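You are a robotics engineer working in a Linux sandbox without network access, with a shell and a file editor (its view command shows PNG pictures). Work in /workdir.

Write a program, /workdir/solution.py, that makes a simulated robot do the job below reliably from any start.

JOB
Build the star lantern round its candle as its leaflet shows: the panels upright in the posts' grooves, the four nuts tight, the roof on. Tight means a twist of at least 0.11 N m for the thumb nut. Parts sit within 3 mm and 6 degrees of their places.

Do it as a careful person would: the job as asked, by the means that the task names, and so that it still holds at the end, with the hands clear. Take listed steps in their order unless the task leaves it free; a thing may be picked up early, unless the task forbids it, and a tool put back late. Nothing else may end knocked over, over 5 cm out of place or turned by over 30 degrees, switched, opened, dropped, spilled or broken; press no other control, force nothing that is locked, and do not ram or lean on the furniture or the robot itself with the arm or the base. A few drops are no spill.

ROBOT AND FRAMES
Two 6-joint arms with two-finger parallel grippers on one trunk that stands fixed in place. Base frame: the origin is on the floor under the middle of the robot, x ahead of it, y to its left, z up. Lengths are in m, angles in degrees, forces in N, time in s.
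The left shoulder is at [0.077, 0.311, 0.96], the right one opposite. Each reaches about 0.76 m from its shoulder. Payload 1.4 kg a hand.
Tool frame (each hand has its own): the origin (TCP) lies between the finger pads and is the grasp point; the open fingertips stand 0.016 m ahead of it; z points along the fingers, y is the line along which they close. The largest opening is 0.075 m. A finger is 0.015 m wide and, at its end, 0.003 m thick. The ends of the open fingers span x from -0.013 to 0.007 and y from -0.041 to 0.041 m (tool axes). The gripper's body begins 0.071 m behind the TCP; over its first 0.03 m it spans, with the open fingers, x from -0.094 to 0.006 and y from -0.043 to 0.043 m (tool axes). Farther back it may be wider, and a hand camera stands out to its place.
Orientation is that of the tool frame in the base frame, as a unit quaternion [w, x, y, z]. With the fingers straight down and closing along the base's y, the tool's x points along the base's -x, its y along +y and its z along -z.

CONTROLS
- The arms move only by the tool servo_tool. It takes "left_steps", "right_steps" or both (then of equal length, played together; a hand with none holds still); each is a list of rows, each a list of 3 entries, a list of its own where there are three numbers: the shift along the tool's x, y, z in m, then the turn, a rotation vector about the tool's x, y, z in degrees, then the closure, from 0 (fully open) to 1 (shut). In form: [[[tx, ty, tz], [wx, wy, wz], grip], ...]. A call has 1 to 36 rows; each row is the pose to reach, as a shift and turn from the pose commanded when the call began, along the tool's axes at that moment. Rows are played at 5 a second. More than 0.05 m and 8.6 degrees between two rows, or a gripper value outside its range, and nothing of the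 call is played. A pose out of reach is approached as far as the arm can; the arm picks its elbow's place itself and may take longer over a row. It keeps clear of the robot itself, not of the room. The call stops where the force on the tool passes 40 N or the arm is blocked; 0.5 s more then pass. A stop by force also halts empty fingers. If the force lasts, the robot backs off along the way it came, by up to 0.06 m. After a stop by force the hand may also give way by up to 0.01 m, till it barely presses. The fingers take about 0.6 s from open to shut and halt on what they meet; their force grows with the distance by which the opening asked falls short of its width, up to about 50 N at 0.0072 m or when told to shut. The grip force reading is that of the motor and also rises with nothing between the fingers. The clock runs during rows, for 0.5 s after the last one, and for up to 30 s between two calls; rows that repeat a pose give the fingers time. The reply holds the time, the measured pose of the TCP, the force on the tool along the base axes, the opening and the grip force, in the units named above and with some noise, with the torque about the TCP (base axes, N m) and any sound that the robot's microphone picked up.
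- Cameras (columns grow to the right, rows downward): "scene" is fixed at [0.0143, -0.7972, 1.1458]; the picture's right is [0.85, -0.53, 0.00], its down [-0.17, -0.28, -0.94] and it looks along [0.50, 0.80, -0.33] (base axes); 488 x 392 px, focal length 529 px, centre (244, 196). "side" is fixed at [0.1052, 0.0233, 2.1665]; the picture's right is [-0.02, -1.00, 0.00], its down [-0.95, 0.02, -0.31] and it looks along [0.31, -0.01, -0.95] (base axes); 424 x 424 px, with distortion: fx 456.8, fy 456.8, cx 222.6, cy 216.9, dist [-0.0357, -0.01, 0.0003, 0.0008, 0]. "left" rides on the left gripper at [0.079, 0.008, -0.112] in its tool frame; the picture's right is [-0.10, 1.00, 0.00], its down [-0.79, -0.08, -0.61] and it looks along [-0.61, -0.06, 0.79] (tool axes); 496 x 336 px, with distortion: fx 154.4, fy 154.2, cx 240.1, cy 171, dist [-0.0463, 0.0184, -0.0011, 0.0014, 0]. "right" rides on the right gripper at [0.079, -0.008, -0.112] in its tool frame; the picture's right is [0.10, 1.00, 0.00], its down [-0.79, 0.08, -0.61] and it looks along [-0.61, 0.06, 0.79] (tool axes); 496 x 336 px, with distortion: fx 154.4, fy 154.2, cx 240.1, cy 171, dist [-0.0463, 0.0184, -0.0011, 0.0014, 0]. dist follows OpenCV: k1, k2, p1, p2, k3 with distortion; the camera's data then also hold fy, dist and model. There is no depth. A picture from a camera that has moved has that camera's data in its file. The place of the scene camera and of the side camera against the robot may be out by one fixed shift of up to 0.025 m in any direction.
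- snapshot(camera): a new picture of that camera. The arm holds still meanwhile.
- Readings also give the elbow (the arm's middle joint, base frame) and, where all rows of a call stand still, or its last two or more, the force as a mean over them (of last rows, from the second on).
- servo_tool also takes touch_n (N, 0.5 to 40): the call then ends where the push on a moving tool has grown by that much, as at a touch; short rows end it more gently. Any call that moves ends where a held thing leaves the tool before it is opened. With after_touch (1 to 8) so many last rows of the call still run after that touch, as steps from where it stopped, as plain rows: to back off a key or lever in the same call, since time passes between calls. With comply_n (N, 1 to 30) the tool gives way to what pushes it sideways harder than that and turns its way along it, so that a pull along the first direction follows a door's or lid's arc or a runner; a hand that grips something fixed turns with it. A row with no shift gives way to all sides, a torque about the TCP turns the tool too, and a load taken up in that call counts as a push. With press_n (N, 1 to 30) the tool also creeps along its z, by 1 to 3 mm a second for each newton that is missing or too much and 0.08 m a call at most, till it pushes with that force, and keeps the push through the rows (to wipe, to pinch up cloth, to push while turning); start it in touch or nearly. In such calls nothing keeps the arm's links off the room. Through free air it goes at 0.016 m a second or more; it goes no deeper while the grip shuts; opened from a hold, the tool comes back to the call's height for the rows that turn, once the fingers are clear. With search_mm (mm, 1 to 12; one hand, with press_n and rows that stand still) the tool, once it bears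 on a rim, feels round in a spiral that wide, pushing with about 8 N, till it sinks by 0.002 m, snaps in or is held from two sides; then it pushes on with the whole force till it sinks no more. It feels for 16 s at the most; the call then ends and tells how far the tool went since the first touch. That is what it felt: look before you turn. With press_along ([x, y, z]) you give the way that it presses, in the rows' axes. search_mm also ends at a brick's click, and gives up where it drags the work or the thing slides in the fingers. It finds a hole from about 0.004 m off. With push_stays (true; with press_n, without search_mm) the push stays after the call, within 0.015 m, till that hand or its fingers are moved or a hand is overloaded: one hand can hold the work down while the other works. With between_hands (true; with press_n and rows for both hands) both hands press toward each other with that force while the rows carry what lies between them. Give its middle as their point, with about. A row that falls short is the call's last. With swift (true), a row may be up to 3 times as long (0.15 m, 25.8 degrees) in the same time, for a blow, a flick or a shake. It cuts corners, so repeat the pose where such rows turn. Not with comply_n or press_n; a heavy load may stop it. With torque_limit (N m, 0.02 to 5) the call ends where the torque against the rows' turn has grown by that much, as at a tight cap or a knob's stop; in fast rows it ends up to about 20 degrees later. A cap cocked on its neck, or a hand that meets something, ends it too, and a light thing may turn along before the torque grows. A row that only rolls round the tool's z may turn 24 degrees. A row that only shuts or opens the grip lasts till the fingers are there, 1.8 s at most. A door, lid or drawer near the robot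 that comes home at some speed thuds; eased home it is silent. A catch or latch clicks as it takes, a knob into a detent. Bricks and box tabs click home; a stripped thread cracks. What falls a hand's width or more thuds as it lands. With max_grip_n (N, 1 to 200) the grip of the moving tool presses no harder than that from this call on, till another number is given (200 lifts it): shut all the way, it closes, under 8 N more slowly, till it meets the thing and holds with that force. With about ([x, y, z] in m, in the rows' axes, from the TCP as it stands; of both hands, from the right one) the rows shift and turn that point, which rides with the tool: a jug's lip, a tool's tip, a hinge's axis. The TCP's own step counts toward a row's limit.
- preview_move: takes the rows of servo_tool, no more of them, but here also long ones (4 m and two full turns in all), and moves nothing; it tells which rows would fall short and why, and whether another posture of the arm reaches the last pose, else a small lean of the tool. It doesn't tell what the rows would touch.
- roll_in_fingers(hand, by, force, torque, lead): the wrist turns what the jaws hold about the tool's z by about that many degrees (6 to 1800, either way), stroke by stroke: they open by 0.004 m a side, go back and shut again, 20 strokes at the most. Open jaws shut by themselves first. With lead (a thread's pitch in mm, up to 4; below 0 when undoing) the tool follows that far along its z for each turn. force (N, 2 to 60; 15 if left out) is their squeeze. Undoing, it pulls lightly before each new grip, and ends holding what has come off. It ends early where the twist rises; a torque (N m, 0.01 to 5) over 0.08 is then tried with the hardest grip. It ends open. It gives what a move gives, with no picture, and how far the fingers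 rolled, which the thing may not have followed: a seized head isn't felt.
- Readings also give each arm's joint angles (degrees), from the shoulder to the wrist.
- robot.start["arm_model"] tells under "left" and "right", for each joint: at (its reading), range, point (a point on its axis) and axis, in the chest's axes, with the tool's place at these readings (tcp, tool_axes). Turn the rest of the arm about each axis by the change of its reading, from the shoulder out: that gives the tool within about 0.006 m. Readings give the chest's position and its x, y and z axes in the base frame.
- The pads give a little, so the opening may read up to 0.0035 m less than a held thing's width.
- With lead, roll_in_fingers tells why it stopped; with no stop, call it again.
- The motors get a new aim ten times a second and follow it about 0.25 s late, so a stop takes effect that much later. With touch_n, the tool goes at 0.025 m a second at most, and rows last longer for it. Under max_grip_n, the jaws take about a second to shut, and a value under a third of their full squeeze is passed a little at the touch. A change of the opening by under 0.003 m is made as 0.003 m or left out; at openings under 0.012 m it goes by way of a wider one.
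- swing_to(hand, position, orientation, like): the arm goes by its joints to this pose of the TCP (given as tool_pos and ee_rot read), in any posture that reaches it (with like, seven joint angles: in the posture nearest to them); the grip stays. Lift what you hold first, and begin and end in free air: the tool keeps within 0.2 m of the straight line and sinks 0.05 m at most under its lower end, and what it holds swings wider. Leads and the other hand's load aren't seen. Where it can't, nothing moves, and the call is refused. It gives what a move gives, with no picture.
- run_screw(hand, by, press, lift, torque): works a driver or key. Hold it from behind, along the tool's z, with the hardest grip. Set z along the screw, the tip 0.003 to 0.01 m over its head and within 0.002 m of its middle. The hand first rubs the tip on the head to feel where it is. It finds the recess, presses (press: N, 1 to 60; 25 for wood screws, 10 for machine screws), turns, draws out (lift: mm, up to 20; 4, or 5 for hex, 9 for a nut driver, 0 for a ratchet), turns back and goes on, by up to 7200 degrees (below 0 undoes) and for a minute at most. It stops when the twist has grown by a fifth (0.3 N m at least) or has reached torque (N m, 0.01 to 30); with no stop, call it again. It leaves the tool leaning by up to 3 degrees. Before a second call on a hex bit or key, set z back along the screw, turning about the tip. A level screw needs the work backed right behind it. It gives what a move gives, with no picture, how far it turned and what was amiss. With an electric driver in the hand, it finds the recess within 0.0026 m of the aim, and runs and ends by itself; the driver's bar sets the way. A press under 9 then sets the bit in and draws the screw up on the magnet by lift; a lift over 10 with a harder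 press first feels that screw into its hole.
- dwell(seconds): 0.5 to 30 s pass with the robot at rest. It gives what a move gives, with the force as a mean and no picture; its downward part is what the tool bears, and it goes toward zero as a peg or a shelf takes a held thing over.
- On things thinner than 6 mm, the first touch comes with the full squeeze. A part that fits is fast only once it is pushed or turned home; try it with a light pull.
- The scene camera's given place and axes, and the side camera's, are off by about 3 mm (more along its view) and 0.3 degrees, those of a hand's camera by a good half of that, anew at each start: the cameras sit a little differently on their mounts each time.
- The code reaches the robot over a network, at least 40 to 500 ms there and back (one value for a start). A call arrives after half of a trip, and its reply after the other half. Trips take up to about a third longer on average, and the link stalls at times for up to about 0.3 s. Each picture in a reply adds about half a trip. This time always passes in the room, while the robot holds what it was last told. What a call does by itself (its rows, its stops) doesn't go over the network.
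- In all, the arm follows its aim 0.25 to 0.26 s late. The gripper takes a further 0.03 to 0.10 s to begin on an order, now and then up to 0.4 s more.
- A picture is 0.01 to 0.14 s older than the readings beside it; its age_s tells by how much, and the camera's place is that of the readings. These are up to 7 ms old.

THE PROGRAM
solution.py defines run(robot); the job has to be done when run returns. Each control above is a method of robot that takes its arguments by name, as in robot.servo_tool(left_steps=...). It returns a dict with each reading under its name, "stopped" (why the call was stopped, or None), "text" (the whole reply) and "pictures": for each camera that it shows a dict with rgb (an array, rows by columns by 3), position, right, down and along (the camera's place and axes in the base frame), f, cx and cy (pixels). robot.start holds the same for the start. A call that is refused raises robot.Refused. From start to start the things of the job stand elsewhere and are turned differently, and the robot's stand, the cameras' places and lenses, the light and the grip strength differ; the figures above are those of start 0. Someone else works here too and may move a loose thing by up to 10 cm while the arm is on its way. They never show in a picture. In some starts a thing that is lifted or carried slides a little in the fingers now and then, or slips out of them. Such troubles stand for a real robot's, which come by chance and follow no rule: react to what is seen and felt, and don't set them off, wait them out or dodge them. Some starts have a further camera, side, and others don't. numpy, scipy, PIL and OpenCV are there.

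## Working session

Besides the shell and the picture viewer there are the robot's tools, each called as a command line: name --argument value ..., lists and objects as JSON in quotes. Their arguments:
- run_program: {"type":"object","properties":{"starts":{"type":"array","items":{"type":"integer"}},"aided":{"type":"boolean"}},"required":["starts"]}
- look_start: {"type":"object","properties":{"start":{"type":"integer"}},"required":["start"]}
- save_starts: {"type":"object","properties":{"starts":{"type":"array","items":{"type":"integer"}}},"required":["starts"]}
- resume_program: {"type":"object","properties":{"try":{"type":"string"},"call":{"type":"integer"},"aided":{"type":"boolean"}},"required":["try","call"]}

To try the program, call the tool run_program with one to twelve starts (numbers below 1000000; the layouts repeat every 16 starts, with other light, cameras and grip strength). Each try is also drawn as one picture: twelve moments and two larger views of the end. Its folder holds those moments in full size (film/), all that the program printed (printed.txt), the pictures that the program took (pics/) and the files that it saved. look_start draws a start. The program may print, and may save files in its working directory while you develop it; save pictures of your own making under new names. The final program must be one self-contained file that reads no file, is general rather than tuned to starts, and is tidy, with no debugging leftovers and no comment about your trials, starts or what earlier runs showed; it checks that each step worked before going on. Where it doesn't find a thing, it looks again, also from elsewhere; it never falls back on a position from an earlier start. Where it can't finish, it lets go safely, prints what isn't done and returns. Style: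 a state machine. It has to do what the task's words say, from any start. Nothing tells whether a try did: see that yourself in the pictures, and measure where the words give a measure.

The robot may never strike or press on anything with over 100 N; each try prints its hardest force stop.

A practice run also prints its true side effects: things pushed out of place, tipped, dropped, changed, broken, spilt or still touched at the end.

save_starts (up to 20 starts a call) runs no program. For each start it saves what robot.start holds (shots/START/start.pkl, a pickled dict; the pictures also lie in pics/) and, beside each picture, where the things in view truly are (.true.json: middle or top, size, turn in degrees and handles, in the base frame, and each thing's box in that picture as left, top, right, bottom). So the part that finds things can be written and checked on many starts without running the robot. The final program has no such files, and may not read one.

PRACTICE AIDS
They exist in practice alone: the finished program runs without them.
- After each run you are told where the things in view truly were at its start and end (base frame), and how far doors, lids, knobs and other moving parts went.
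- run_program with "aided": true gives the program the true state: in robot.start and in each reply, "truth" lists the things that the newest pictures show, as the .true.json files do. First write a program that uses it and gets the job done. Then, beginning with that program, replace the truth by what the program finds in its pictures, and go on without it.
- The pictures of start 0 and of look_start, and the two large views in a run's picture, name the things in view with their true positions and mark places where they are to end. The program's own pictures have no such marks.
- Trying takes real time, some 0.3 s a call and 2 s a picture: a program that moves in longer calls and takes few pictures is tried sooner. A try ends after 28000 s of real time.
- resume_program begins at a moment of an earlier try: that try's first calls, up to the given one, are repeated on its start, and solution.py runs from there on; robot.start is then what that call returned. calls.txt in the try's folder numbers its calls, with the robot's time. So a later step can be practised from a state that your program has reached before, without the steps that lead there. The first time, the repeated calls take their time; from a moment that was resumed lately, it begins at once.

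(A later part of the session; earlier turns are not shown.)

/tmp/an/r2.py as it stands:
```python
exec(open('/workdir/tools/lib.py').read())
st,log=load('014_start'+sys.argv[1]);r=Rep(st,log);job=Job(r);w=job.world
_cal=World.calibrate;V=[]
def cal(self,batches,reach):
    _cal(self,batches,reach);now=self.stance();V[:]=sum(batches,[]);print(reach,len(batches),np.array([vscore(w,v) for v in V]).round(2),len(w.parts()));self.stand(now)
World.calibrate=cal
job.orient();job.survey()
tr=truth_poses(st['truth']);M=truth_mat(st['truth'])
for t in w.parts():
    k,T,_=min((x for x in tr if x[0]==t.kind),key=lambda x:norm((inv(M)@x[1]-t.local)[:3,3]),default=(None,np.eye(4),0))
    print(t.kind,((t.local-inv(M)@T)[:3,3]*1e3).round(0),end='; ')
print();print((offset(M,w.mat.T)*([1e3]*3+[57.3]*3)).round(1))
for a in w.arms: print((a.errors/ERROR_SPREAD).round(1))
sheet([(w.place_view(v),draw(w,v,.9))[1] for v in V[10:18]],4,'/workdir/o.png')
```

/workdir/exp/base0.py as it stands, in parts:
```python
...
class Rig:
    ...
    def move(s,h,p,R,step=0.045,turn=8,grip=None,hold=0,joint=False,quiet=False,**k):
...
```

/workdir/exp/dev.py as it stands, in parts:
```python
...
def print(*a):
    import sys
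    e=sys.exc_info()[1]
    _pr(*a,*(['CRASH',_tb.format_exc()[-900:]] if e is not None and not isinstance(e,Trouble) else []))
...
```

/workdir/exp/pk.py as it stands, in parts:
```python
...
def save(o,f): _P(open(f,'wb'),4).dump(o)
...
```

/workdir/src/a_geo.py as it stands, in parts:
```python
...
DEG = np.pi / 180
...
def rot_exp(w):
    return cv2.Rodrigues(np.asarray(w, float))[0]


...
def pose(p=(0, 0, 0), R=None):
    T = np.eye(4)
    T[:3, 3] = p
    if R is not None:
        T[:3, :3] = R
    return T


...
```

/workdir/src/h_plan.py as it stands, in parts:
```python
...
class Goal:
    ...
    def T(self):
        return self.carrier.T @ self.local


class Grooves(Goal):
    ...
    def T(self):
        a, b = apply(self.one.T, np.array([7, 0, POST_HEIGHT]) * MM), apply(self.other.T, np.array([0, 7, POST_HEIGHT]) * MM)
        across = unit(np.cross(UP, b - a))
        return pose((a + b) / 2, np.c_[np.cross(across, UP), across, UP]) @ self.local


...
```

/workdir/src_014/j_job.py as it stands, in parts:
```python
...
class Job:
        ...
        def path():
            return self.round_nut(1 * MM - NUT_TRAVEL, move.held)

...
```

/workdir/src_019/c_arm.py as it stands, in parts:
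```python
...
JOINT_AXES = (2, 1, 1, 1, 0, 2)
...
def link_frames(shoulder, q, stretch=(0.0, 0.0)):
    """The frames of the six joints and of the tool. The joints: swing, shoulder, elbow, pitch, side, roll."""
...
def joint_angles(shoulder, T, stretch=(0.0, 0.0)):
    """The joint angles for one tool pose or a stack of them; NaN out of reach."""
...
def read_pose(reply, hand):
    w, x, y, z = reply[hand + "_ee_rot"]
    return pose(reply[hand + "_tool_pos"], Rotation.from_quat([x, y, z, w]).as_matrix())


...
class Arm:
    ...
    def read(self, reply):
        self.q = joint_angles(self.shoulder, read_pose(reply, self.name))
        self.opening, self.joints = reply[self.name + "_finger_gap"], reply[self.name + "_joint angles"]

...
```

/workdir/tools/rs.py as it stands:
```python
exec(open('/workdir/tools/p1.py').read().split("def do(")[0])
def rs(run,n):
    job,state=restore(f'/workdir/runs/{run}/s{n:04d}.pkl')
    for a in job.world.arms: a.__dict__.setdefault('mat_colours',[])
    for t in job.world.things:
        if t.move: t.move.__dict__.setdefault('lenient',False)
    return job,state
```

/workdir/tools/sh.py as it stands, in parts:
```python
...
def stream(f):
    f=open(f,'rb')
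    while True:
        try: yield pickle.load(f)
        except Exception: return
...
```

```bash
cd /workdir && export OMP_NUM_THREADS=1 OPENBLAS_NUM_THREADS=1 && cat exp/dev.py exp/r3.py exp/r2.py exp/tap.py | cut -c1-260; cat > /tmp/k.py <<'E'
exec(open('/workdir/tools/rs.py').read())
exec('def stream'+open('/workdir/tools/sh.py').read().split('def stream')[1].split('def looks')[0])
import re
D=[]
for d in sorted(glob.glob('/workdir/runs/018_*')):
    run=os.path.basename(d);calls=[]
    for n,e in enumerate(stream(d+'/log.pkl')):
        calls.append(None if n==0 or e[0]=='snapshot' else (e[0],e[1],{k:v for k,v in e[2].items() if k not in('pictures','text')}))
    lines=open(d+'/out.txt').read().split('\n')
    for i,l in enumerate(lines):
        if l.startswith('#') and ' tighten nut' in l:
            n0=int(l.split()[0][1:]);hand=l.split()[6];ns=[]
            for m in lines[i+1:]:
                if m.startswith('#'): break
                g=re.match(r'\s+twist#(\d+)',m)
                if g: ns.append(int(g[1]))
            if not ns or not os.path.exists(f'{d}/s{n0:04d}.pkl'): continue
            job,_=rs(run,n0);arm=job.move.arm;aim=arm.aim
            for n in range(n0+1,ns[-1]+1):
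                c=calls[n]
                if c and c[0]=='servo_tool' and hand+'_steps' in c[1]:
                    r=c[1][hand+'_steps'][-1];aim=aim@pose(r[0],rot_exp(np.array(r[1])*DEG))
                    if n in ns:
                        q=joint_angles(arm.shoulder,read_pose(c[2],hand));qc=joint_angles(arm.shoulder,aim);fr=link_frames(arm.shoulder,q)
                        J=np.array([np.r_[np.cross(T[:3,a],fr[6][:3,3]-T[:3,3]),T[:3,a]] for T,a in zip(fr,JOINT_AXES)])
                        w=np.r_[c[2][hand+'_contact_force'],c[2][hand+'_moment']]
                        D.append(np.r_[qc-q,-J@w,q,hand=='left',int(run[-2:])])
D=np.array(D);np.save('/tmp/k.npy',D);print(len(D))
for j in range(6):
    x,y=D[:,6+j],D[:,j]/DEG;k=x@y/(x@x);a=np.polyfit(x,y,1)
    print(j,'deg per Nm',round(k,2),'affine',a.round(2),'res',np.std(y-k*x).round(3),'tau',x.mean().round(2),x.std().round(2),'dq',y.mean().round(2),y.std().round(2), 'per run',[round(float(x[s]@y[s]/(x[s]@x[s])),2) for s in (D[:,-1]==r for r in np.unique(D[:,-1]))])
E
python /tmp/k.py
```

```text
import os as _os, traceback as _tb
_sc=np.array([1e3]*3+[57.3]*3)
_KIND={'lantern base':'base','candle cup':'cup','battery candle':'candle','grooved post':'post','star panel':'panel','top frame':'frame','lantern roof':'roof','thumb nut':'nut'}
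_J=[None];_merit=merit
_START=int(_os.getcwd().split('start')[-1].split('_')[0].split('/')[0]) if 'start' in _os.getcwd() else -1
_pr=print
def print(*a):
    import sys
    e=sys.exc_info()[1]
    _pr(*a,*(['CRASH',_tb.format_exc()[-900:]] if e is not None and not isinstance(e,Trouble) else []))
def _f(a,d=1): return '['+' '.join(f'{x:.{d}f}' for x in np.ravel(a))+']'
def _wrap(cls,name,after):
    f=getattr(cls,name)
    def g(self,*a,**k):
        r=f(self,*a,**k);after(self,r,*a,**k);return r
    setattr(cls,name,g)
_poses=open('poses.pkl','wb')
def _true(robot,t):
    L=[x for x in robot.last.get('truth') or [] if _KIND.get(x['name'])==t.kind]
    if not L: return ''
    x=min(L,key=lambda x:norm(x['centre']-t.middle))
    return f' T:{t.kind}{_f(np.array(x["centre"])*1e3,0)} yaw{x["yaw"]} tilt{x["tilt"]} z{x["foot_top_z"]}' if norm(x['centre']-t.middle)<.04 else f' T:{t.kind}?'
def _looked(rig,views,*arms):
    j=_J[0];t=j.thing;w=j.world;o=f'   look#{rig.robot.n} {"".join(a.name[0] for a in arms)}'
    if t is not None and t.known:
        m=j.move
        if m and m.thing is t and m.goal.carrier.known:
            if t.carrier is m.arm: o+=' goal'+_f(offset(m.goal.T,t.T)*_sc)+' in'+_f(offset(inv(m.held),t.local)*_sc)+f' gap{m.arm.opening*1e3:.1f}'
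            elif j.state=='take': o+=' grasp'+_f(offset(np.eye(4),inv(t.T@m.taken)@m.arm.tool())*_sc)
            else: o+=' goal'+_f(offset(m.goal.T,t.T)*_sc)
        o+=' m'+_f(_merit(views,t.shape,t.T,w.screens(t))[1:],2)+(f' v{_f(t.votes)}' if t.kind=='post' and j.state in('take','align') else '')+_true(rig.robot,t)
        if j.state in('screw','tighten') and w.base.known: o+=f' base{_f(w.base.T[:2,3]*1e3)} {np.degrees(yaw_of(w.base.T)):.1f}'
    print(o)
    for k,v in enumerate(views):
        _pickle.dump((rig.robot.n-len(views)+k+1,v.arm.name,v.T,[(x.kind,x.T) for x in w.things if x.known],[(a.frames(),a.opening) for a in w.arms],j.state,w.things.index(t) if t else None,[x.known for x in w.things]),_poses);_poses.flush()
_wrap(Rig,'look',_looked)
def drive(robot,job,state,until=lambda j,s:False):
    _J[0]=job;t0=_time.time();last=None
    while state and not until(job,state):
        job.state=state
        if state in('choose','take','carry','align','insert','release','tighten','mount','recover'):
            job.calls=robot.n;save((job,state),f's{robot.n:04d}.pkl')
        t=job.thing;o=f'#{robot.n} t={robot.last["t"]:.0f} r={_time.time()-t0:.0f} cpu={_time.process_time():.0f} {state} {t.kind if t else ""}';last=state
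        if state=='take':
            m=job.move;P=t.T@m.taken;Q=m.goal.T@m.held
            o+=f' {m.arm.name} seat={m.goal.seat} at{_f(t.middle*1e3,0)} tilt{np.degrees(tilt_of(t.T)):.0f} yaw{np.degrees(yaw_of(t.local)):.0f} tool {np.degrees(np.arccos(min(-P[2,2],1))):.0f}/{np.degrees(np.arccos(min(-Q[2,2],1))):.0f} slant{np.degrees(norm(
        if state in('screw','tighten'): o+=f' {job.move.arm.name} turned{np.degrees(job.move.turned):.0f}'
        if state=='plan' and t.kind=='post': o+=' v'+_f(t.votes)
        if state=='carry': o+=f' seat={job.move.goal.seat}'
        print(o)
        try: state=job.step(state)
        except Exception: print('CRASH',_tb.format_exc()[-1200:]);break
    job.calls=robot.n;save((job,state),f's{robot.n:04d}.pkl');print('end',robot.n,state)
def begin(robot):
    robot=Tap(robot)
    if robot.start['t']<0.01: return robot,Job(robot),'orient'
    run,call=open('/workdir/resume.txt').read().split()
    job,state=restore(f'/workdir/runs/{run}/s{int(call):04d}.pkl',robot);robot.n=int(call);open('first.txt','w').write(call)
    return robot,job,state
def _moved(rig,r,arm,T,*a,**k):
    j=_J[0]
    if j.state in('insert','lift') and j.move.thing.carrier is arm: print(f'   move#{rig.robot.n} {_f([x*1e3 if np.ndim(x)==0 else x[0] for x in a[:1]])} {_f(offset(j.move.goal.T,j.move.thing.T)[:3]*1e3)} aim{_f(offset(rig.aimed(arm),arm.tool())[:3]*1e3)} F{_f
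_wrap(Rig,'line',_moved);_wrap(Rig,'stir',_moved)
def _say(rig,tag,arm):
    r=rig.robot.last;lag=offset(arm.aim,read_pose(r,arm.name))*_sc
    print(f'     {tag}#{rig.robot.n} stop={r["stopped"]} M{_f(r[arm.name+"_moment"],2)} F{_f(r[arm.name+"_contact_force"],0)} roll{np.degrees(arm.q[5]):.1f} lag{_f(lag)} gap{arm.opening*1e3:.1f}')
_wrap(Rig,'twist',lambda rig,r,arm,T:_say(rig,'twist',arm))
_oh=Job.open_hand
def _open_hand(job,opening):
    if job.state=='screw': _say(job.rig,'turn',job.move.arm)
    _oh(job,opening)
Job.open_hand=_open_hand
_fo=World.follow
def _follow(w,thing,views,dev):
    A=thing.T@pose(thing.shape.centre);r=_fo(w,thing,views,dev);d=offset(A,thing.T@pose(thing.shape.centre))*_sc
    if norm(d)>1e-6 or (dev is not SLIDE and r.edges<.3): print(f'   follow {thing.kind} {_f(d)} m{_f(r,2)}')
    return r
World.follow=_follow
def run(robot):
    robot,job,state=begin(robot);t0=_time.time();drive(robot,job,state,lambda j,s:_time.time()-t0>17000)
_seats=seats;ALLOW={}
def seats(world,kind): return [g for g in _seats(world,kind) if g.seat in ALLOW.get(kind,range(4))]
def _say(job,tag):
    arm=job.move.arm;r=job.rig.robot.last;lag=offset(arm.aim,read_pose(r,arm.name))*_sc
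    print(f'     {tag}#{job.rig.robot.n} stop={r["stopped"]} M{_f(r[arm.name+"_moment"],2)} F{_f(r[arm.name+"_contact_force"],0)} roll{np.degrees(arm.q[5]):.1f} lag{_f(lag)} gap{arm.opening*1e3:.1f} grip{r[arm.name+"_grip_force"]}')
def _round(job):
    global merit
    f=merit;merit=lambda *a:(lambda m:(m[0],m[1]+.5,m[2]))(f(*a))
    try: return job.come_round_nut()
    finally: merit=f
def lab(job):
    rig,move=job.rig,job.move;arm=move.arm;R=rig.robot;mode=job.modes.pop(0) if job.modes else 'own';stops=0;H=[]
    for stroke in range(26 if mode!='rif' else 7):
        path,first,last=_round(job);H.append(job.height());print(f'  {mode} stroke {stroke} h={job.height()*1e3:.2f} range {np.degrees(first):.0f} {np.degrees(last):.0f}')
        if stops>=2 or (len(H)>9 and H[-9]-H[-1]<.4*MM) or H[-1]<-NUT_TRAVEL-4*MM: break
        if mode=='rif':
            rig.turn(arm,path,first,max(first,(first+last)/2-30*DEG),22*DEG)
            try: r=rig.note(R.roll_in_fingers(hand=arm.name,by=900,force=15,torque=0.16,lead=0.7));print('     TEXT',r['text'].replace('\n',' | ')[:900]);print('     keys',[k for k in r if k not in R.start]);stops+=bool(r['stopped'])
            except R.Refused as e: print('REFUSED',e);mode='own';continue
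            arm.aim,arm.adrift=read_pose(r,arm.name),True;job.world.moved(arm);_say(job,'rif');rig.steady(arm);_say(job,'steady');rig.fingers(arm,move.parting)
        else:
            rig.grip(arm,12);_say(job,'grip')
            try: rig.turn(arm,path,first,last,14*DEG,torque_limit=0.08)
            except Stopped: stops+=1;print('     TEXT',R.last['text'].replace('\n',' | ')[:500])
            _say(job,'turn');job.open_hand()
    if mode!='rif':
        path,first,last=_round(job);rig.grip(arm,200);_say(job,'hard');a=first
        try:
            if mode=='lim':
                for lim in (.12,.18):
                    try: rig.play(arm,[rig.posture(arm,path(a+k*2.5*DEG)) for k in range(1,37)],torque_limit=lim)
                    except Stopped: print('     TEXT',R.last['text'].replace('\n',' | ')[:500])
                    _say(job,f'lim{lim}');rig.note(R.dwell(seconds=1));_say(job,'dwell');rig.look(arm);job.open_hand();path,a,last=_round(job);rig.grip(arm,200);_say(job,'hard')
            else:
                for k in range(22):
                    rig.play(arm,[rig.posture(arm,path(a+min(i,3)*DEG)) for i in range(1,7)]);a+=3*DEG;_say(job,f'fine{k}')
                    if k%4==3: job.world.loosen(job.world.base,spread(3,3,0,0));rig.look(arm)
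                    if abs(R.last[arm.name+'_moment'][2])>.6: break
        except Stopped as e: print('stopped',e)
        job.open_hand();_round(job)
    job.thing.done=True
    return 'release'
Job.screw=lab
PLANS={44:('A',['own','rif']),40:('A',['rif','own']),34:('A',['own']),
       32:('B',['own','rif']),39:('B',['rif','lim']),43:('B',['lim','rif']),45:('B',['rif','own']),47:('B',['own','lim']),
       41:('C',[]),38:('C',[]),35:('C',[]),37:('C',[])}
def run(robot):
    robot,job,state=begin(robot);group,job.modes=PLANS[_START];n=len(job.modes);t0=_time.time();print(_START,group,job.modes)
    global STEPS
    if group=='A': STEPS=('nut','cup','candle','post','panel','frame','roof')
    if group=='B': ALLOW.update(post=(0,2),nut=(0,2))
    def until(j,s):
        w=j.world
        if s=='choose':
            def of(k): return [t for t in w.things if t.kind==k]
            def skip(k,keep):
                if sum(t.done and t.seat is not None for t in of(k))>=keep:
                    for t in of(k): t.done=True
            skip('nut',n)
            if group=='A': skip('frame',0);skip('roof',0);skip('panel',0);skip('post',1)
            else:
                if _START not in(35,): skip('cup',0)
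                skip('candle',0)
                if group=='B': skip('post',2);skip('panel',0)
        return _time.time()-t0>5400 and s in('choose','recover')
    drive(robot,job,state,until)


import pickle as _pickle, builtins as _b, time as _time
class Tap:
    def __init__(s,robot):
        s._r=robot; s.start=robot.start; s.Refused=robot.Refused; s._f=open('log.pkl','wb'); s.n=0
        _pickle.dump(dict(robot.start),s._f); s.last=dict(robot.start); s.truth=robot.start.get('truth')
    def __getattr__(s,name):
        def f(**k):
            r=getattr(s._r,name)(**k); s.n+=1; s.last.update(r)
            _pickle.dump((name,k,dict(r)),s._f); s._f.flush(); return r
        return f
_out=open('out.txt','w')
def print(*a): _b.print(*a,file=_out,flush=True)
np.set_printoptions(precision=3,suppress=True,linewidth=170)
716
0 deg per Nm 0.61 affine [ 0.35 -0.16] res 0.163 tau -0.34 0.31 dq -0.28 0.18 per run [0.61, 0.58, 0.57, 0.66, 0.58, 0.63, 0.56, 0.7, 0.55, 0.64, 0.6, 0.58]
1 deg per Nm 0.81 affine [0.38 1.02] res 0.371 tau 2.21 0.59 dq 1.86 0.35 per run [0.83, 0.76, 0.83, 0.84, 0.74, 0.91, 0.82, 0.78, 0.86, 0.82, 0.84, 0.86]
2 deg per Nm 0.78 affine [0.24 0.83] res 0.504 tau 1.13 0.67 dq 1.1 0.38 per run [0.61, 0.72, 0.65, 0.89, 0.89, 0.84, 0.72, 0.87, 0.76, 0.82, 0.88, 0.86]
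3 deg per Nm 1.71 affine [ 0.09 -1.26] res 0.786 tau -0.52 0.36 dq -1.31 0.52 per run [1.5, 1.37, 1.51, 2.34, 1.37, 1.74, 2.39, 1.81, 1.83, 2.15, 1.63, 2.08]
4 deg per Nm 4.25 affine [ 0.68 -0.9 ] res 0.511 tau -0.19 0.11 dq -1.03 0.34 per run [4.58, 3.98, 4.29, 3.94, 4.9, 3.2, 3.75, 4.75, 4.12, 4.46, 4.22, 4.27]
5 deg per Nm 7.98 affine [3.72 0.89] res 0.555 tau 0.13 0.1 dq 1.39 0.51 per run [7.73, 7.12, 7.52, 8.62, 8.07, 8.57, 8.2, 7.71, 8.36, 7.68, 9.1, 8.09]
```

```bash
cd /workdir; ls; cmp solution.py solution_019.py && echo same; wc -l solution.py; diff -rq src src_019; cat mk.sh; ls exp; ls runs 2>/dev/null | tail -30
```

```text
__pycache__
exp
mk.sh
o.png
o1.png
pics
resume.txt
runs
shots
solution.py
solution_019.py
src
src_014
src_016
src_017
src_018
src_019
start0
tools
view
same
2707 solution.py
#!/bin/sh
cd /workdir; cat src/[a-y]_*.py exp/pk.py exp/tap.py exp/dev.py exp/$1.py > solution.py; python -m py_compile solution.py
ba0.pkl
base0.py
dev.py
e1.py
e2.py
e3.py
e4.py
e5.py
e6.py
err0.pkl
pk.py
r1.py
r2.py
r3.py
r4.py
tap.py
017_start73
017_start74
017_start75
017_start76
017_start77
017_start78
018_start80
018_start82
018_start83
018_start84
018_start85
018_start86
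018_start87
018_start89
018_start92
018_start93
018_start94
018_start95
019_start101
019_start103
019_start104
019_start106
019_start107
019_start109
019_start110
019_start111
019_start96
019_start97
019_start98
019_start99
```

```bash
cd /workdir; cat src/j_job.py
```

```text
# ---------------------------------------------------------------- the job

STEPS = ("cup", "candle", "post", "panel", "frame", "nut", "roof")
SQUEEZE = {"base": 200, "cup": 15, "candle": 15, "post": 25, "panel": 25, "frame": 40, "nut": 40, "roof": 40}
# The height over its seat, in mm, up to which a part is seen as home.
HOME = {"cup": 2.2, "candle": 2.5, "post": 2.0, "panel": 3.5, "frame": 2.2, "roof": 2.2}
PRESS_SPOTS = {"candle": [(11, 0, 40)], "panel": [(0, 0, 80)], "roof": [(0, 0, 44)],
               "frame": [(x, y, FRAME_HEIGHT) for x, y in circle(ROD, n=4)]}
NUT_TRAVEL = SEATING["nut"][0] - (FRAME_FLOOR + FRAME_HEIGHT) * MM
NUT_GRIP = tool_pose((0, 0, 19 * MM - NUT_TRAVEL), 0, 0) @ pose((MM, 0, 0))
LEAD = 0.7 * MM / (2 * np.pi)
# The twist to read off a tight nut, in N m, once or as a mean. These leave room for the joints' friction.
TIGHT, STEADY_TIGHT = 0.26, 0.2
TABLE_WINDOW = np.array([(-0.212, -0.56), (0.18, 0.56)])
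MOST_SETBACKS, MOST_PLANS, AWKWARD = 10, 18, 5
ASIDES = (-5, 20, 40, 60, 80)

# How a part may creep or slide between the pads.
CREEP = np.r_[np.array([1, 0.05, 1]) * MM, np.array([0.1, 2, 0.05]) * DEG]
SLIDE = np.r_[np.array([5, 0.1, 5]) * MM, np.array([0.3, 8, 0.2]) * DEG]

# The right arm's first looks: a point on the mat in mm, the tool's tilt, side lean and roll, the camera's height.
FIRST_LOOKS = ((-130, -110, 0, 0, 0, 0.97), (-120, -330, -5, 0, 0, 0.96), (-20, -330, 15, 0, 80, 0.97),
               (40, -260, 20, 0, 0, 0.96), (-20, -200, 15, 0, -80, 0.96), (40, -40, 20, 0, 0, 0.96),
               (-60, -20, 10, 15, 50, 0.95), (-100, -200, 10, -15, -40, 0.95))
SEARCH_SPOTS = np.array([(x, y) for y in (440, -440, 260, -260, 90, -90) for x in (90, -110)]) * MM


def give(thing, deviations):
    """The roof, which is held by its round knob, may also spin."""
    return np.r_[deviations[:3], np.full(3, deviations[4])] if thing.kind == "roof" else deviations


def landmarks(shape, T):
    return apply(T, shape.tips[::max(len(shape.tips) // 8, 1)])


class Job:
    """The state machine. Each state is a method that returns the name of the next one."""

    def __init__(self, robot):
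        self.world = World(robot.start)
        self.rig = Rig(robot, self.world)
        self.thing = self.move = self.site = None
        self.setbacks, self.in_the_way, self.quitting = collections.Counter(), [], False

    def step(self, state):
        """Runs one state. A setback leads to recover, and too many of them to the end."""
        try:
            return getattr(self, state)()
        except Exception as trouble:
            print(f"setback in {state}: {trouble}")
        if self.quitting:
            return {"finish": None, "let_go": "finish"}.get(state, "let_go")
        self.setbacks[self.thing] += 1
        self.quitting = self.setbacks[self.thing] > MOST_SETBACKS
        return "survey" if state == "survey" and not self.quitting else "recover"

    # ---- moving about and looking

    def go_back(self, arm, busy=(), asides=ASIDES):
        """Takes an arm up and back, and as far aside as it takes to keep clear of the posed shapes in busy."""
        for margin, aside in itertools.product((MARGIN, NARROW_MARGIN), asides):
            q = PARKED + np.array([arm.side * aside, -0.3 * max(aside, 0), 0, 0, 0, 0]) * DEG
            with contextlib.suppress(FellShort):
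                if (all(gap_between(*body, *part, 0.05) >= 0.05 for body in busy for part in arm.bodies(q))
                        and self.rig.travel(arm, q, margin)):
                    return True
        return False

    def park(self, arm, busy=(), asides=ASIDES):
        """Sends an arm back. If it finds no way, the other one goes first."""
        if not self.go_back(arm, busy, asides):
            self.go_back(self.world.other(arm))
            if not self.go_back(arm, busy, asides):
                raise Trouble(f"the {arm.name} arm finds no way back")

    def reach(self, arm, T, later=()):
        """Takes an arm to a pose. The other one gives way, also for the poses that come later."""
        other, qs = self.world.other(arm), [self.rig.posture(arm, each) for each in (T, *later)]
        busy = [body for q in qs for body in arm.bodies(q)]
        near = any(gap_between(*body, *part, 0.04) < 0.04 for body in busy for part in other.bodies())
        with contextlib.suppress(FellShort):
            if not near and self.rig.travel(arm, qs[0]):
                return
        busy += arm.bodies(np.r_[qs[0][0], PARKED[1:]])
        self.park(other, busy)
        with contextlib.suppress(FellShort):
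            if self.rig.travel(arm, qs[0]):
                return
        self.park(other, busy, (60, 80, 40))
        if not (self.rig.travel(arm, qs[0]) or self.rig.travel(arm, qs[0], NARROW_MARGIN)):
            raise Trouble("there is no free way")

    def ready_fingers(self, arm, opening):
        """Sets the opening of the empty hand, in a place where its fingers have room for that."""
        space = Space(self.world, arm, alone=True)
        gaps = [space.gaps(arm.bodies(arm.q, each)[:1], 0.01).min() for each in np.linspace(arm.opening, opening, 6)]
        if min(gaps) < min(gaps[0] - MM, 0.008):
            self.park(arm)
        self.rig.fingers(arm, opening)

    def gaze(self, arm, points, before=(), busy=(), distance=0.16):
        """Turns an arm's camera to the points, and tells whether it could."""
        for q in itertools.islice(viewpoints(self.world, arm, points, before, busy, distance), 5):
            with contextlib.suppress(FellShort):
                if self.rig.travel(arm, q):
                    return True
        return False

    def views_of(self, points, count, distance, before=()):
        """Pictures of the points from so many new sides, taken by the nearer empty hand."""
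        middle, views = np.mean(points, axis=0), []
        arm = min(self.world.arms, key=lambda arm: norm(arm.shoulder[:3, 3] - middle) + bool(arm.width))
        other = self.world.other(arm)
        if min(shape.distance(apply(inv(T), points)).min() for shape, T in other.bodies()) < 0.13:
            self.park(other)
        for _ in range(count):
            if self.gaze(arm, points, [view.eye for view in [*before, *views]], distance=distance):
                views += self.rig.look(arm)
            else:
                self.park(other)
        return views

    def confirm(self, thing, views, deviations=PUSH):
        """Makes sure that a part is where it was, or near there."""
        found = self.world.follow(thing, views, deviations)
        if found.edges < (0.15 if thing is self.world.base or found.tones > 0.7 else 0.24) * found.area / (found.area + 350):
            self.world.lose(thing)
            raise Trouble(f"the {thing.kind} is not where it was")

    def watch(self, *eyes):
        """Looks, and follows the held part if it has slid in the fingers."""
        views = self.rig.look(*eyes)
        self.world.follow(self.thing, views, give(self.thing, SLIDE))
        return views

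    def spot(self, thing, views, window):
        """Looks for a missing part in the views. The base is sought with what has been built on it."""
        world, shape = self.world, thing.last_figure
        if shape in (None, thing.shape):
            return Finder(world, views).find([thing], *window, max(1.0 - 0.1 * thing.searches, 0.7))
        start = world.mat.T @ pose([*window.mean(0), thing.last_seen[2, 3]], thing.last_seen[:3, :3])
        T = hunt(views, shape, start, world.screens(), 0.12)
        if merit(views, shape, T, world.screens()).edges > 0.2:
            world.put(thing, T, FLAT)

    def seek(self, thing):
        """Looks for a missing part round where it was last seen, then all over the table."""
        world, spots, views, before = self.world, list(SEARCH_SPOTS), [], thing.last_seen
        if before is not None:
            place = apply(before, thing.shape.centre)[:2]
            spots = [np.clip(place, *TABLE_WINDOW)] + sorted(spots, key=lambda spot: norm(spot - place))
        thing.searches += 1
        world.veils = [block_shape((-215, -560, -9), (180, 560, (thing.last_figure or thing.shape).high[2] / MM), 200)]
        try:
            for spot in spots:
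                points = apply(world.mat.T, np.c_[spot + np.array(circle(0.05, n=6)), np.full(6, 0.02)])
                views = views[-6:] + self.views_of(points, 2 if views else 3, 0.19)
                self.spot(thing, views, np.clip([spot - 0.15, spot + 0.15], *TABLE_WINDOW))
                if thing.known:
                    break
            else:
                raise Trouble(f"a {thing.kind} is nowhere to be seen")
        finally:
            world.veils = []
        if thing is world.base and before is not None:
            quarters = np.round(wrap(yaw_of(before) - yaw_of(thing.local)) / (np.pi / 2))
            thing.local = thing.local @ pose(R=rot_z(quarters * np.pi / 2))

    def sight_in_seat(self, views, highest):
        """Looks for the part in its seat, or up to a height over it, and tells whether it is there."""
        world, thing, goal = self.world, self.thing, self.move.goal
        poses = [shifted(goal.T, UP * high) for high in np.arange(-self.run_down(), highest, 1.5 * MM)]
        merits = [merit(views, thing.shape, T, world.screens(thing)) for T in poses]
        best = max(range(len(poses)), key=lambda k: merits[k].total * (1 if k else 1.1))
        if merits[best].edges < 0.12 or merits[best].edges + merits[best].tones < 0.65:
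            return False
        world.put(thing, poses[best], spread(0.7, 2, 1, 1.5))
        world.hand_over(thing, goal.carrier)
        thing.seat = goal.seat
        world.observe(views, 3)
        return True

    # ---- states: finding and choosing

    def orient(self):
        """Finds the mat in the first pictures, or else from where the hands park."""
        world, rig, pictures = self.world, self.rig, self.rig.robot.start["pictures"]
        views = [world.view(pictures[arm.name], arm) for arm in world.arms]
        views += [View(picture) for name, picture in pictures.items() if name not in HANDS]
        for swing in (0, 15, -15, None):
            T = find_mat(views)
            if T is not None:
                world.put(world.mat, T, MAT_DOUBT)
                return "survey"
            for arm in world.arms * (swing is not None):
                rig.play(arm, rig.glide(arm, arm.q, PARKED + np.array([swing, 0, 0, -25, 0, 0]) * DEG))
                views.append(rig.snap(arm))
        print("not done: everything, since the mat is nowhere to be seen")
        return None

    def survey(self):
        """Looks over the mat with both hands, learns the arms' errors, and finds the parts."""
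        world, rig = self.world, self.rig
        views = [rig.snap(arm) for arm in world.arms]
        self.park(world.arms[0])
        for arm in world.arms[::-1]:
            for x, y, tilt, side, roll, height in FIRST_LOOKS:
                point = apply(world.mat.T, np.array([x, -arm.side * y, 0]) * MM)
                heading = np.arctan2(*(point - arm.shoulder[:3, 3])[1::-1])
                for more in range(0, 40, 5):
                    R = (rot_z(heading) @ rot_y(np.pi - (tilt + more) * DEG)
                         @ rot_x(-arm.side * side * DEG) @ rot_z(-arm.side * roll * DEG))
                    ray, mount = R @ [-0.3, 0, 0.95], R @ arm.mount[:3, 3]
                    q = arm.solve(pose(point - (point[2] - mount[2] - height) / ray[2] * ray - mount, R))
                    if not np.isnan(q[0]) and Space(world, arm).gap(q, 0.03) > 0.029 and rig.travel(arm, q):
                        views.append(rig.snap(arm))
                        break
            self.park(arm)
        world.fit_mounts(views)
        world.calibrate(views, 40)
        large = ("panel", "frame", "roof", "base")
        for kinds in (large, ("post", "candle", "cup", "nut") + large):
            for kind in kinds:
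                missing = [thing for thing in world.things if thing.kind == kind and not thing.known]
                if missing:
                    Finder(world, views[2:]).find(missing, *TABLE_WINDOW, 0.9)
            world.calibrate(views, 6)
        return "choose"

    def choose(self):
        """Picks the next part: first what it takes to get the base within reach, then by the leaflet."""
        world, self.move = self.world, None
        undone = [thing for thing in world.things[1:] if thing is not world.base and not thing.done]
        if self.quitting or not undone:
            return "finish"
        for self.thing in [world.base] + undone:
            if self.thing.local is None and (self.thing is world.base or not self.thing.searches):
                return "search"
        self.site, self.in_the_way = None, []
        if not any(post.done for post in world.parts("post")) and world.base.plans < 3:
            self.site, self.in_the_way = work_spot(world)
        if self.site:
            self.thing = (self.in_the_way + [world.base])[0]
        else:
            kind = min((thing.kind for thing in undone), key=STEPS.index)
            self.thing = min((thing for thing in undone if thing.kind == kind), key=lambda thing: (
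                thing.seat is None, not thing.known,
                thing.known and norm(thing.middle - world.arms[0].shoulder[:3, 3]) + self.setbacks[thing] // 2))
        if self.thing.seat is not None:
            self.move = self.thing.move
            return "check"
        return "inspect" if self.thing.known else "search"

    def search(self):
        """Looks for a missing part: in its seat if it was last seen there, else on the table."""
        world, thing, move = self.world, self.thing, self.thing.move
        taken = [None] + [other.seat for other in world.parts(thing.kind)]
        if (move and move.goal.seat not in taken and move.goal.carrier.known
                and norm((world.mat.T @ thing.last_seen - move.goal.T)[:2, 3]) < 0.05):
            self.move = move
            if self.sight_in_seat(self.views_of(landmarks(thing.shape, move.goal.T), 2, 0.14), move.goal.entry + 2 * MM):
                return "check"
        self.seek(thing)
        return "choose"

    def inspect(self):
        """Looks at the part from two sides or more, and settles how it lies."""
        world, thing = self.world, self.thing
        points = landmarks(thing.shape, thing.T)
        views = self.views_of(points, 2, 0.14)
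        if thing.kind in ("post", "cup", "nut") and thing.carrier is world.mat:
            world.lose(thing)
            middle = apply(thing.last_seen, thing.shape.centre)[:2]
            Finder(world, views).find([thing], middle - 0.02, middle + 0.02, 0.7)
            if not thing.known:
                raise Trouble(f"the {thing.kind} is not where it was")
        else:
            self.confirm(thing, views)
        if thing.kind == "panel":
            world.read_star(thing, views)
        more = views
        while thing.kind == "post" and more:
            world.read_grooves(thing, more)
< truncated lines 288-467 >
...line(arm, self.holding(goal.entry + 20 * MM), step=7 * MM)
            self.watch(*move.eyes)
        shake, tolerance = FULL, (0.6 if thing.kind in ("panel", "nut", "frame") else 0.9) * MM
        for attempt in range(6):
            self.keep_hold()
            T = self.holding(high)
            if shake is UPRIGHT:
                q = np.where(UPRIGHT > 0, rig.posture(arm, T), rig.commanded(arm))
                T = arm.tool(q + arm.errors[PLAY] * LASTING)
            rig.line(arm, T, shake)
            rig.weigh(arm, shake, 1 / (attempt + 2))
            self.watch(*move.eyes)
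            miss = offset(shifted(goal.T, UP * high), thing.T)
            ahead, aside = (rot_z(-arm.q[0]) @ miss[:3])[:2]
            shake = UPRIGHT if abs(aside) < 0.8 * tolerance and norm(miss[3:]) < 0.8 * DEG else FULL
            if shake is UPRIGHT and np.hypot(ahead, aside) < tolerance * (1 + attempt / 4):
                break
        if norm(miss[:2]) > 4 * MM:
            raise Trouble(f"the {thing.kind} does not come to rest over its seat")
        return "insert"

    def sink(self, low, enough, radii, rim=np.inf):
        """Lets the part down towards the height low till it is below enough: straight, or in circles of the radii in mm.

        At the height rim there is an edge that it may catch on.
        """
        world, rig, move = self.world, self.rig, self.move
        for attempt, radius in enumerate(radii):
            self.keep_hold()
            high = self.height()
            outside = high > rim - 1.2 * MM
            if radius:
                if attempt and outside:
                    rig.line(move.arm, self.holding(high + 3 * MM))
                rig.stir(move.arm, self.holding(min(high, rim)), radius * MM, np.clip(min(high, rim) - low, 0, 9 * MM))
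            else:
                rig.line(move.arm, self.holding(low), UPRIGHT if outside else GENTLE, 4 * MM, fade=outside or low < 0)
            world.loosen(world.base, spread(0.7, 0.7, 0, 0))
            world.loosen(move.thing, give(move.thing, CREEP / 2), move.pinch)
            self.watch(*move.eyes)
            if self.height() < enough + 0.3 * MM * attempt:
                return
        raise Trouble(f"the {move.thing.kind} does not go in")

    def insert(self):
        """Slides the part into its seat, and makes sure by the depth that it went in."""
        move, kind, entry = self.move, self.thing.kind, self.move.goal.entry
        if entry > 10 * MM:
            self.sink(entry - 7 * MM, entry - 3.8 * MM, (0, 1.0, 1.6, 2.4) if kind == "panel" else (1.2, 2.0, 2.8), entry)
            last = max(move.stop, 7 * MM)
            for low in np.linspace(entry - 7 * MM, last, int(max(entry - last - 10 * MM, 0) / 0.045 + 1.99))[1:]:
                self.sink(low, low + 6 * MM, (0, 1.2, 0, 2.0, 0))
        rim = (PLATE - SOCKET_FLOOR) * MM if kind == "post" else entry
        if rim < 10 * MM:
            self.sink(-2.5 * MM, (2.0 if kind in ("nut", "roof") else 1.2) * MM, (1.2, 2.0, 2.8, 1.6), rim)
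        elif not move.stop:
            self.sink(-2.5 * MM, (HOME[kind] - 0.3) * MM, (0, 1.2, 2.0))
        return "release"

    def open_hand(self, opening):
        """Takes the strain off the arm, and opens its fingers."""
        arm = self.move.arm
        if arm.width:
            arm.droop, arm.width = np.zeros(6), 0.0
            self.rig.play(arm, [arm.q])
        self.rig.fingers(arm, opening)
        self.rig.steady(arm)

    def release(self):
        """Lets go and draws back. A panel that was held by its edges slides down the last part of its grooves."""
        world, rig, move = self.world, self.rig, self.move
        arm, thing = move.arm, move.thing
        world.hand_over(thing, move.goal.carrier)
        self.open_hand(move.parting)
        thing.seat = move.goal.seat
        world.loosen(thing, spread(1, 2, 1 if thing.seat is None else 2, 2))
        rig.line(arm, shifted(rig.aimed(arm), move.retreat), step=7 * MM)
        move.near = False
        if move.stop:
            world.lose(thing)
        views = rig.look(*world.arms)
        if move.stop and not self.sight_in_seat(views, move.stop + 8 * MM):
            raise Trouble(f"the {thing.kind} is not in its seat")
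        if thing.seat is not None and thing.kind != "nut":
            self.confirm(thing, views, spread(2, 3, 5, 3))
        return "choose" if thing.seat is None else "check"

    def check(self):
        """Judges by the last look whether the part has come home."""
        thing, move = self.thing, self.move
        miss = offset(move.goal.T, thing.T)
        if thing.kind == "nut":
            return "mount"
        if norm(miss[:2]) < 3 * MM and miss[2] < (HOME[thing.kind] + 1.5 * move.pressed) * MM and tilt_of(thing.T) < 5 * DEG:
            thing.done = True
            return "choose"
        if thing.kind in PRESS_SPOTS and not move.pressed:
            return "press"
        thing.seat = None
        raise Trouble(f"the {thing.kind} has not come home")

    def press(self):
        """Pushes a part that stands too high down with the tips of the shut fingers."""
        world, rig, thing = self.world, self.rig, self.thing
        self.move.pressed, depth = True, max(self.height(), 0)
        point = max(apply(thing.T, np.array(PRESS_SPOTS[thing.kind]) * MM), key=lambda point: point[2])
        found = plan_press(world, thing, point, depth)
        if found:
            arm, T = found
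            self.ready_fingers(arm, 0)
            self.reach(arm, shifted(T, 0.025 * UP), [T])
            self.steer(arm, lambda: shifted(T, 5 * MM * UP), 1.5 * MM)
            rig.line(arm, shifted(T, -UP * depth + 6 * MM * arm.downward()), GENTLE, 3 * MM)
            rig.line(arm, shifted(T, 0.04 * UP), step=7 * MM)
            world.lose(thing)
            if not self.sight_in_seat(rig.look(*world.arms), depth + 5 * MM):
                raise Trouble(f"the {thing.kind} is not in its seat")
        return "check"

    # ---- states: the nuts

    def round_nut(self, arm):
        """The tool's poses round the rod, by the hand's roll from its middle; a growing roll does the nut up."""
        T = self.move.goal.T
        heading = np.arctan2(*(T[:3, 3] - arm.shoulder[:3, 3])[1::-1])
        middle = yaw_of(tool_pose(T[:3, 3], heading, 0) @ inv(T @ NUT_GRIP))
        return lambda roll: T @ pose(R=rot_z(middle - roll)) @ NUT_GRIP

    def free_rolls(self, arm):
        """The ends of the widest range of roll over which a hand can go round the nut."""
        path, space = self.round_nut(arm), Space(self.world, arm, [self.thing], alone=True)

        def free(roll):
            q = arm.solve(path(roll))
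            return strain(q) < 1.2 and space.gaps(arm.bodies(q, self.move.parting), 3 * MM).min() > MM

        runs = [list(run) for fine, run in itertools.groupby(np.arange(-132, 133, 6) * DEG, free) if fine]
        widest = max(runs, key=len, default=[0.0])
        return widest[0], widest[-1]

    def run_down(self):
        """How far the nut has run down its thread, going by its turns."""
        return min(self.move.turned * LEAD, NUT_TRAVEL)

    def mount(self):
        """Picks the hand that has the most room to turn the nut, and sends the other one away."""
        move = self.move
        move.parting, move.retreat = move.opened(5 * MM), 0.04 * UP
        move.arm = max(self.world.arms, key=lambda arm: np.ptp(self.free_rolls(arm)))
        self.park(self.world.other(move.arm))
        return "screw"

    def come_round_nut(self, force):
        """Takes the open hand back to the start of a stroke, looks and grips. Returns the stroke's path and its ends."""
        world, rig, move = self.world, self.rig, self.move
        arm, nut = move.arm, move.thing
        (first, last), path = self.free_rolls(arm), self.round_nut(arm)
        if last - first < 35 * DEG:
            raise Trouble("there is no room to turn the nut")
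        nut.local = shifted(move.goal.local, -UP * self.run_down())
        world.forget(nut.states, spread(0.3, 0, 1, 0.5))
        now = yaw_of(path(0) @ inv(rig.aimed(arm)))
        if move.near and norm((path(now) - arm.tool())[:3, 3]) < 0.015:
            rig.turn(arm, path, now, first, 22 * DEG)
        else:
            self.ready_fingers(arm, move.parting)
            self.reach(arm, shifted(path(first), 0.03 * UP), [path(roll) for roll in np.linspace(first, last, 5)])
            world.loosen(world.base, spread(1, 1, 0, 0))
            self.confirm(world.base, rig.look(arm))
            move.near = True
            rig.line(arm, self.round_nut(arm)(first), GENTLE)
        world.loosen(world.base, spread(1.5, 1.5, 0, 0))
        self.confirm(world.base, rig.look(arm))
        path = self.round_nut(arm)
        if norm((path(first) - arm.tool())[:2, 3]) > 2 * MM:
            rig.line(arm, path(first), GENTLE)
        self.pinch(force)
        return path, first, last

    def screw(self):
        """One stroke with a light grip. It bears down, so that the lantern stays where it is."""
        rig, move, arm = self.rig, self.move, self.move.arm
        path, first, last = self.come_round_nut(12)
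        down = 8 * MM * arm.downward()
        rig.line(arm, shifted(path(first), down))
        try:
            rig.turn(arm, lambda roll: shifted(path(roll), down), first, last, 14 * DEG, torque_limit=0.1)
            stiff = False
        except Stopped:
            stiff = True
        move.turned += yaw_of(path((first + last) / 2) @ inv(arm.tool())) + (last - first) / 2
        self.open_hand(move.parting)
        return "tighten" if stiff or move.turned * LEAD > 1.03 * NUT_TRAVEL else "screw"

    def tighten(self):
        """Turns on in small steps with the hardest grip, pressing the lantern on the mat, till the twist is enough.

        The pads slip round the nut until they bear on its flats, so a slack start tells nothing.
        """
        rig, move, arm = self.rig, self.move, self.move.arm
        path, first, last = self.come_round_nut(200)
        roll, depth, twists, tight = first, 16 * MM, [0.0] * 3, False
        rig.line(arm, shifted(path(roll), depth * arm.downward()))
        while roll < min(first + (100 if max(twists[-3:]) > 0.1 else 55) * DEG, last):
            roll += np.clip(10 * (TIGHT + 0.04 - twists[-1]), 1, 2.5) * DEG
            depth = min(depth + 2 * MM * (twists[-1] > 0.15), 24 * MM)
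            twists.append(rig.twist(arm, shifted(path(roll), depth * arm.downward())))
            tight = tight or twists[-1] >= TIGHT or np.mean(twists[-4:]) >= STEADY_TIGHT
            gives_way = twists[-1] < 0.14
            if twists[-1] >= TIGHT or tight and (gives_way or np.mean(twists[-6:]) > STEADY_TIGHT):
                break
        self.open_hand(move.parting)
        self.trace_spin(roll - first)
        if not tight:
            move.slack_tries += 1
            if move.slack_tries > 6:
                raise Trouble("the nut does not get tight")
            return "screw"
        if self.run_down() < NUT_TRAVEL / 2 and self.height() > -NUT_TRAVEL / 2:
            raise Trouble("the nut sticks before it is down")
        print(f"a nut is tight: {max(twists):.2f} N m")
        move.thing.done = True
        rig.line(arm, shifted(rig.aimed(arm), move.retreat), step=7 * MM)
        return "choose"

    def trace_spin(self, most):
        """The lantern may have spun round with the nut, by up to so much. Finds out how far."""
        world, base, axis = self.world, self.world.base, self.move.goal.T[:3, 3]
        views, shape, screens = [self.rig.snap(self.move.arm)], world.figure(base), world.screens(*world.riders(base))
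        poses = [refine(views, shape, pose(axis, rot_z(-spin)) @ shifted(base.T, -axis), screens, PUSH, REACHES[1:])
                 for spin in np.arange(0, most + 3 * DEG, 6 * DEG)]
        base.local = inv(base.parent()) @ max(poses, key=lambda T: merit(views, shape, T, screens).total)
        world.loosen(base, spread(2, 2, 0, 0))
        world.observe(views, 3)

    # ---- states: setbacks and the end

    def recover(self):
        """Gets clear after a setback, and finds out how things stand."""
        world, rig, move, thing = self.world, self.rig, self.move, self.thing
        world.loosen(world.mat, spread(2, 0.4, 0, 0))
        if move is None:
            return "choose"
        arm = move.arm
        if move.near and world.base.known and thing is not world.base:
            world.loosen(world.base, spread(2, 2, 0, 0))
        if thing.held and arm.holds:
            if self.quitting or self.setbacks[thing] % {"cup": 1, "nut": 1, "panel": np.inf}.get(thing.kind, 3) == 0:
                move.given_up.append(move.goal)
            ceiling, move.ceiling = move.ceiling, 0.0
            if ceiling:
                rig.withdraw(arm, UP * max(ceiling - arm.tool()[2, 3], 0.015))
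            if not world.base.known:
                self.seek(world.base)
            world.loosen(thing, give(thing, 2 * CREEP), move.pinch)
            self.watch(arm)
            with contextlib.suppress(Trouble):
                self.park(world.other(arm))
            return "redirect"
        if thing.seat is None:
            thing.shunned.append((move.source.T @ move.taken)[:3, :3])
        if move.near:
            if not (thing.seat is not None and move.turned):
                world.lose(thing)
            at_source = norm((move.source.T @ move.taken - arm.tool())[:3, 3]) < 0.03
            self.open_hand(move.opening if at_source else move.parting)
            move.near = False
            rig.withdraw(arm, -BACK * arm.tool()[:3, 2] if at_source else move.retreat)
        return "choose"

    def let_go(self):
        """Lets a part that cannot be put back down on whatever lies under it."""
        for arm in self.world.arms:
            for thing in [thing for thing in self.world.parts() if thing.carrier is arm]:
                drop = apply(thing.T, thing.shape.tips)[:, 2].min() - self.world.mat.T[2, 3]
                with contextlib.suppress(Trouble):
                    self.rig.line(arm, shifted(arm.tool(), -UP * drop), touch_n=5)
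                self.world.hand_over(thing, self.world.mat)
            if arm.width:
                self.rig.fingers(arm, min(arm.width + 0.012, 0.075))
                self.rig.line(arm, shifted(arm.tool(), 0.04 * UP))
        return "finish"

    def finish(self):
        """Tells what is not done, and takes the hands away."""
        undone = collections.Counter(thing.kind for thing in self.world.things[2:] if not thing.done)
        print("not done: " + ", ".join(f"{undone[kind]} {kind}" for kind in STEPS if undone[kind]) if undone
              else "the lantern is built")
        self.quitting = True
        for arm in self.world.arms:
            with contextlib.suppress(Trouble):
                self.park(arm)
        return None


def run(robot):
    job, state = Job(robot), "orient"
    while state:
        state = job.step(state)
```

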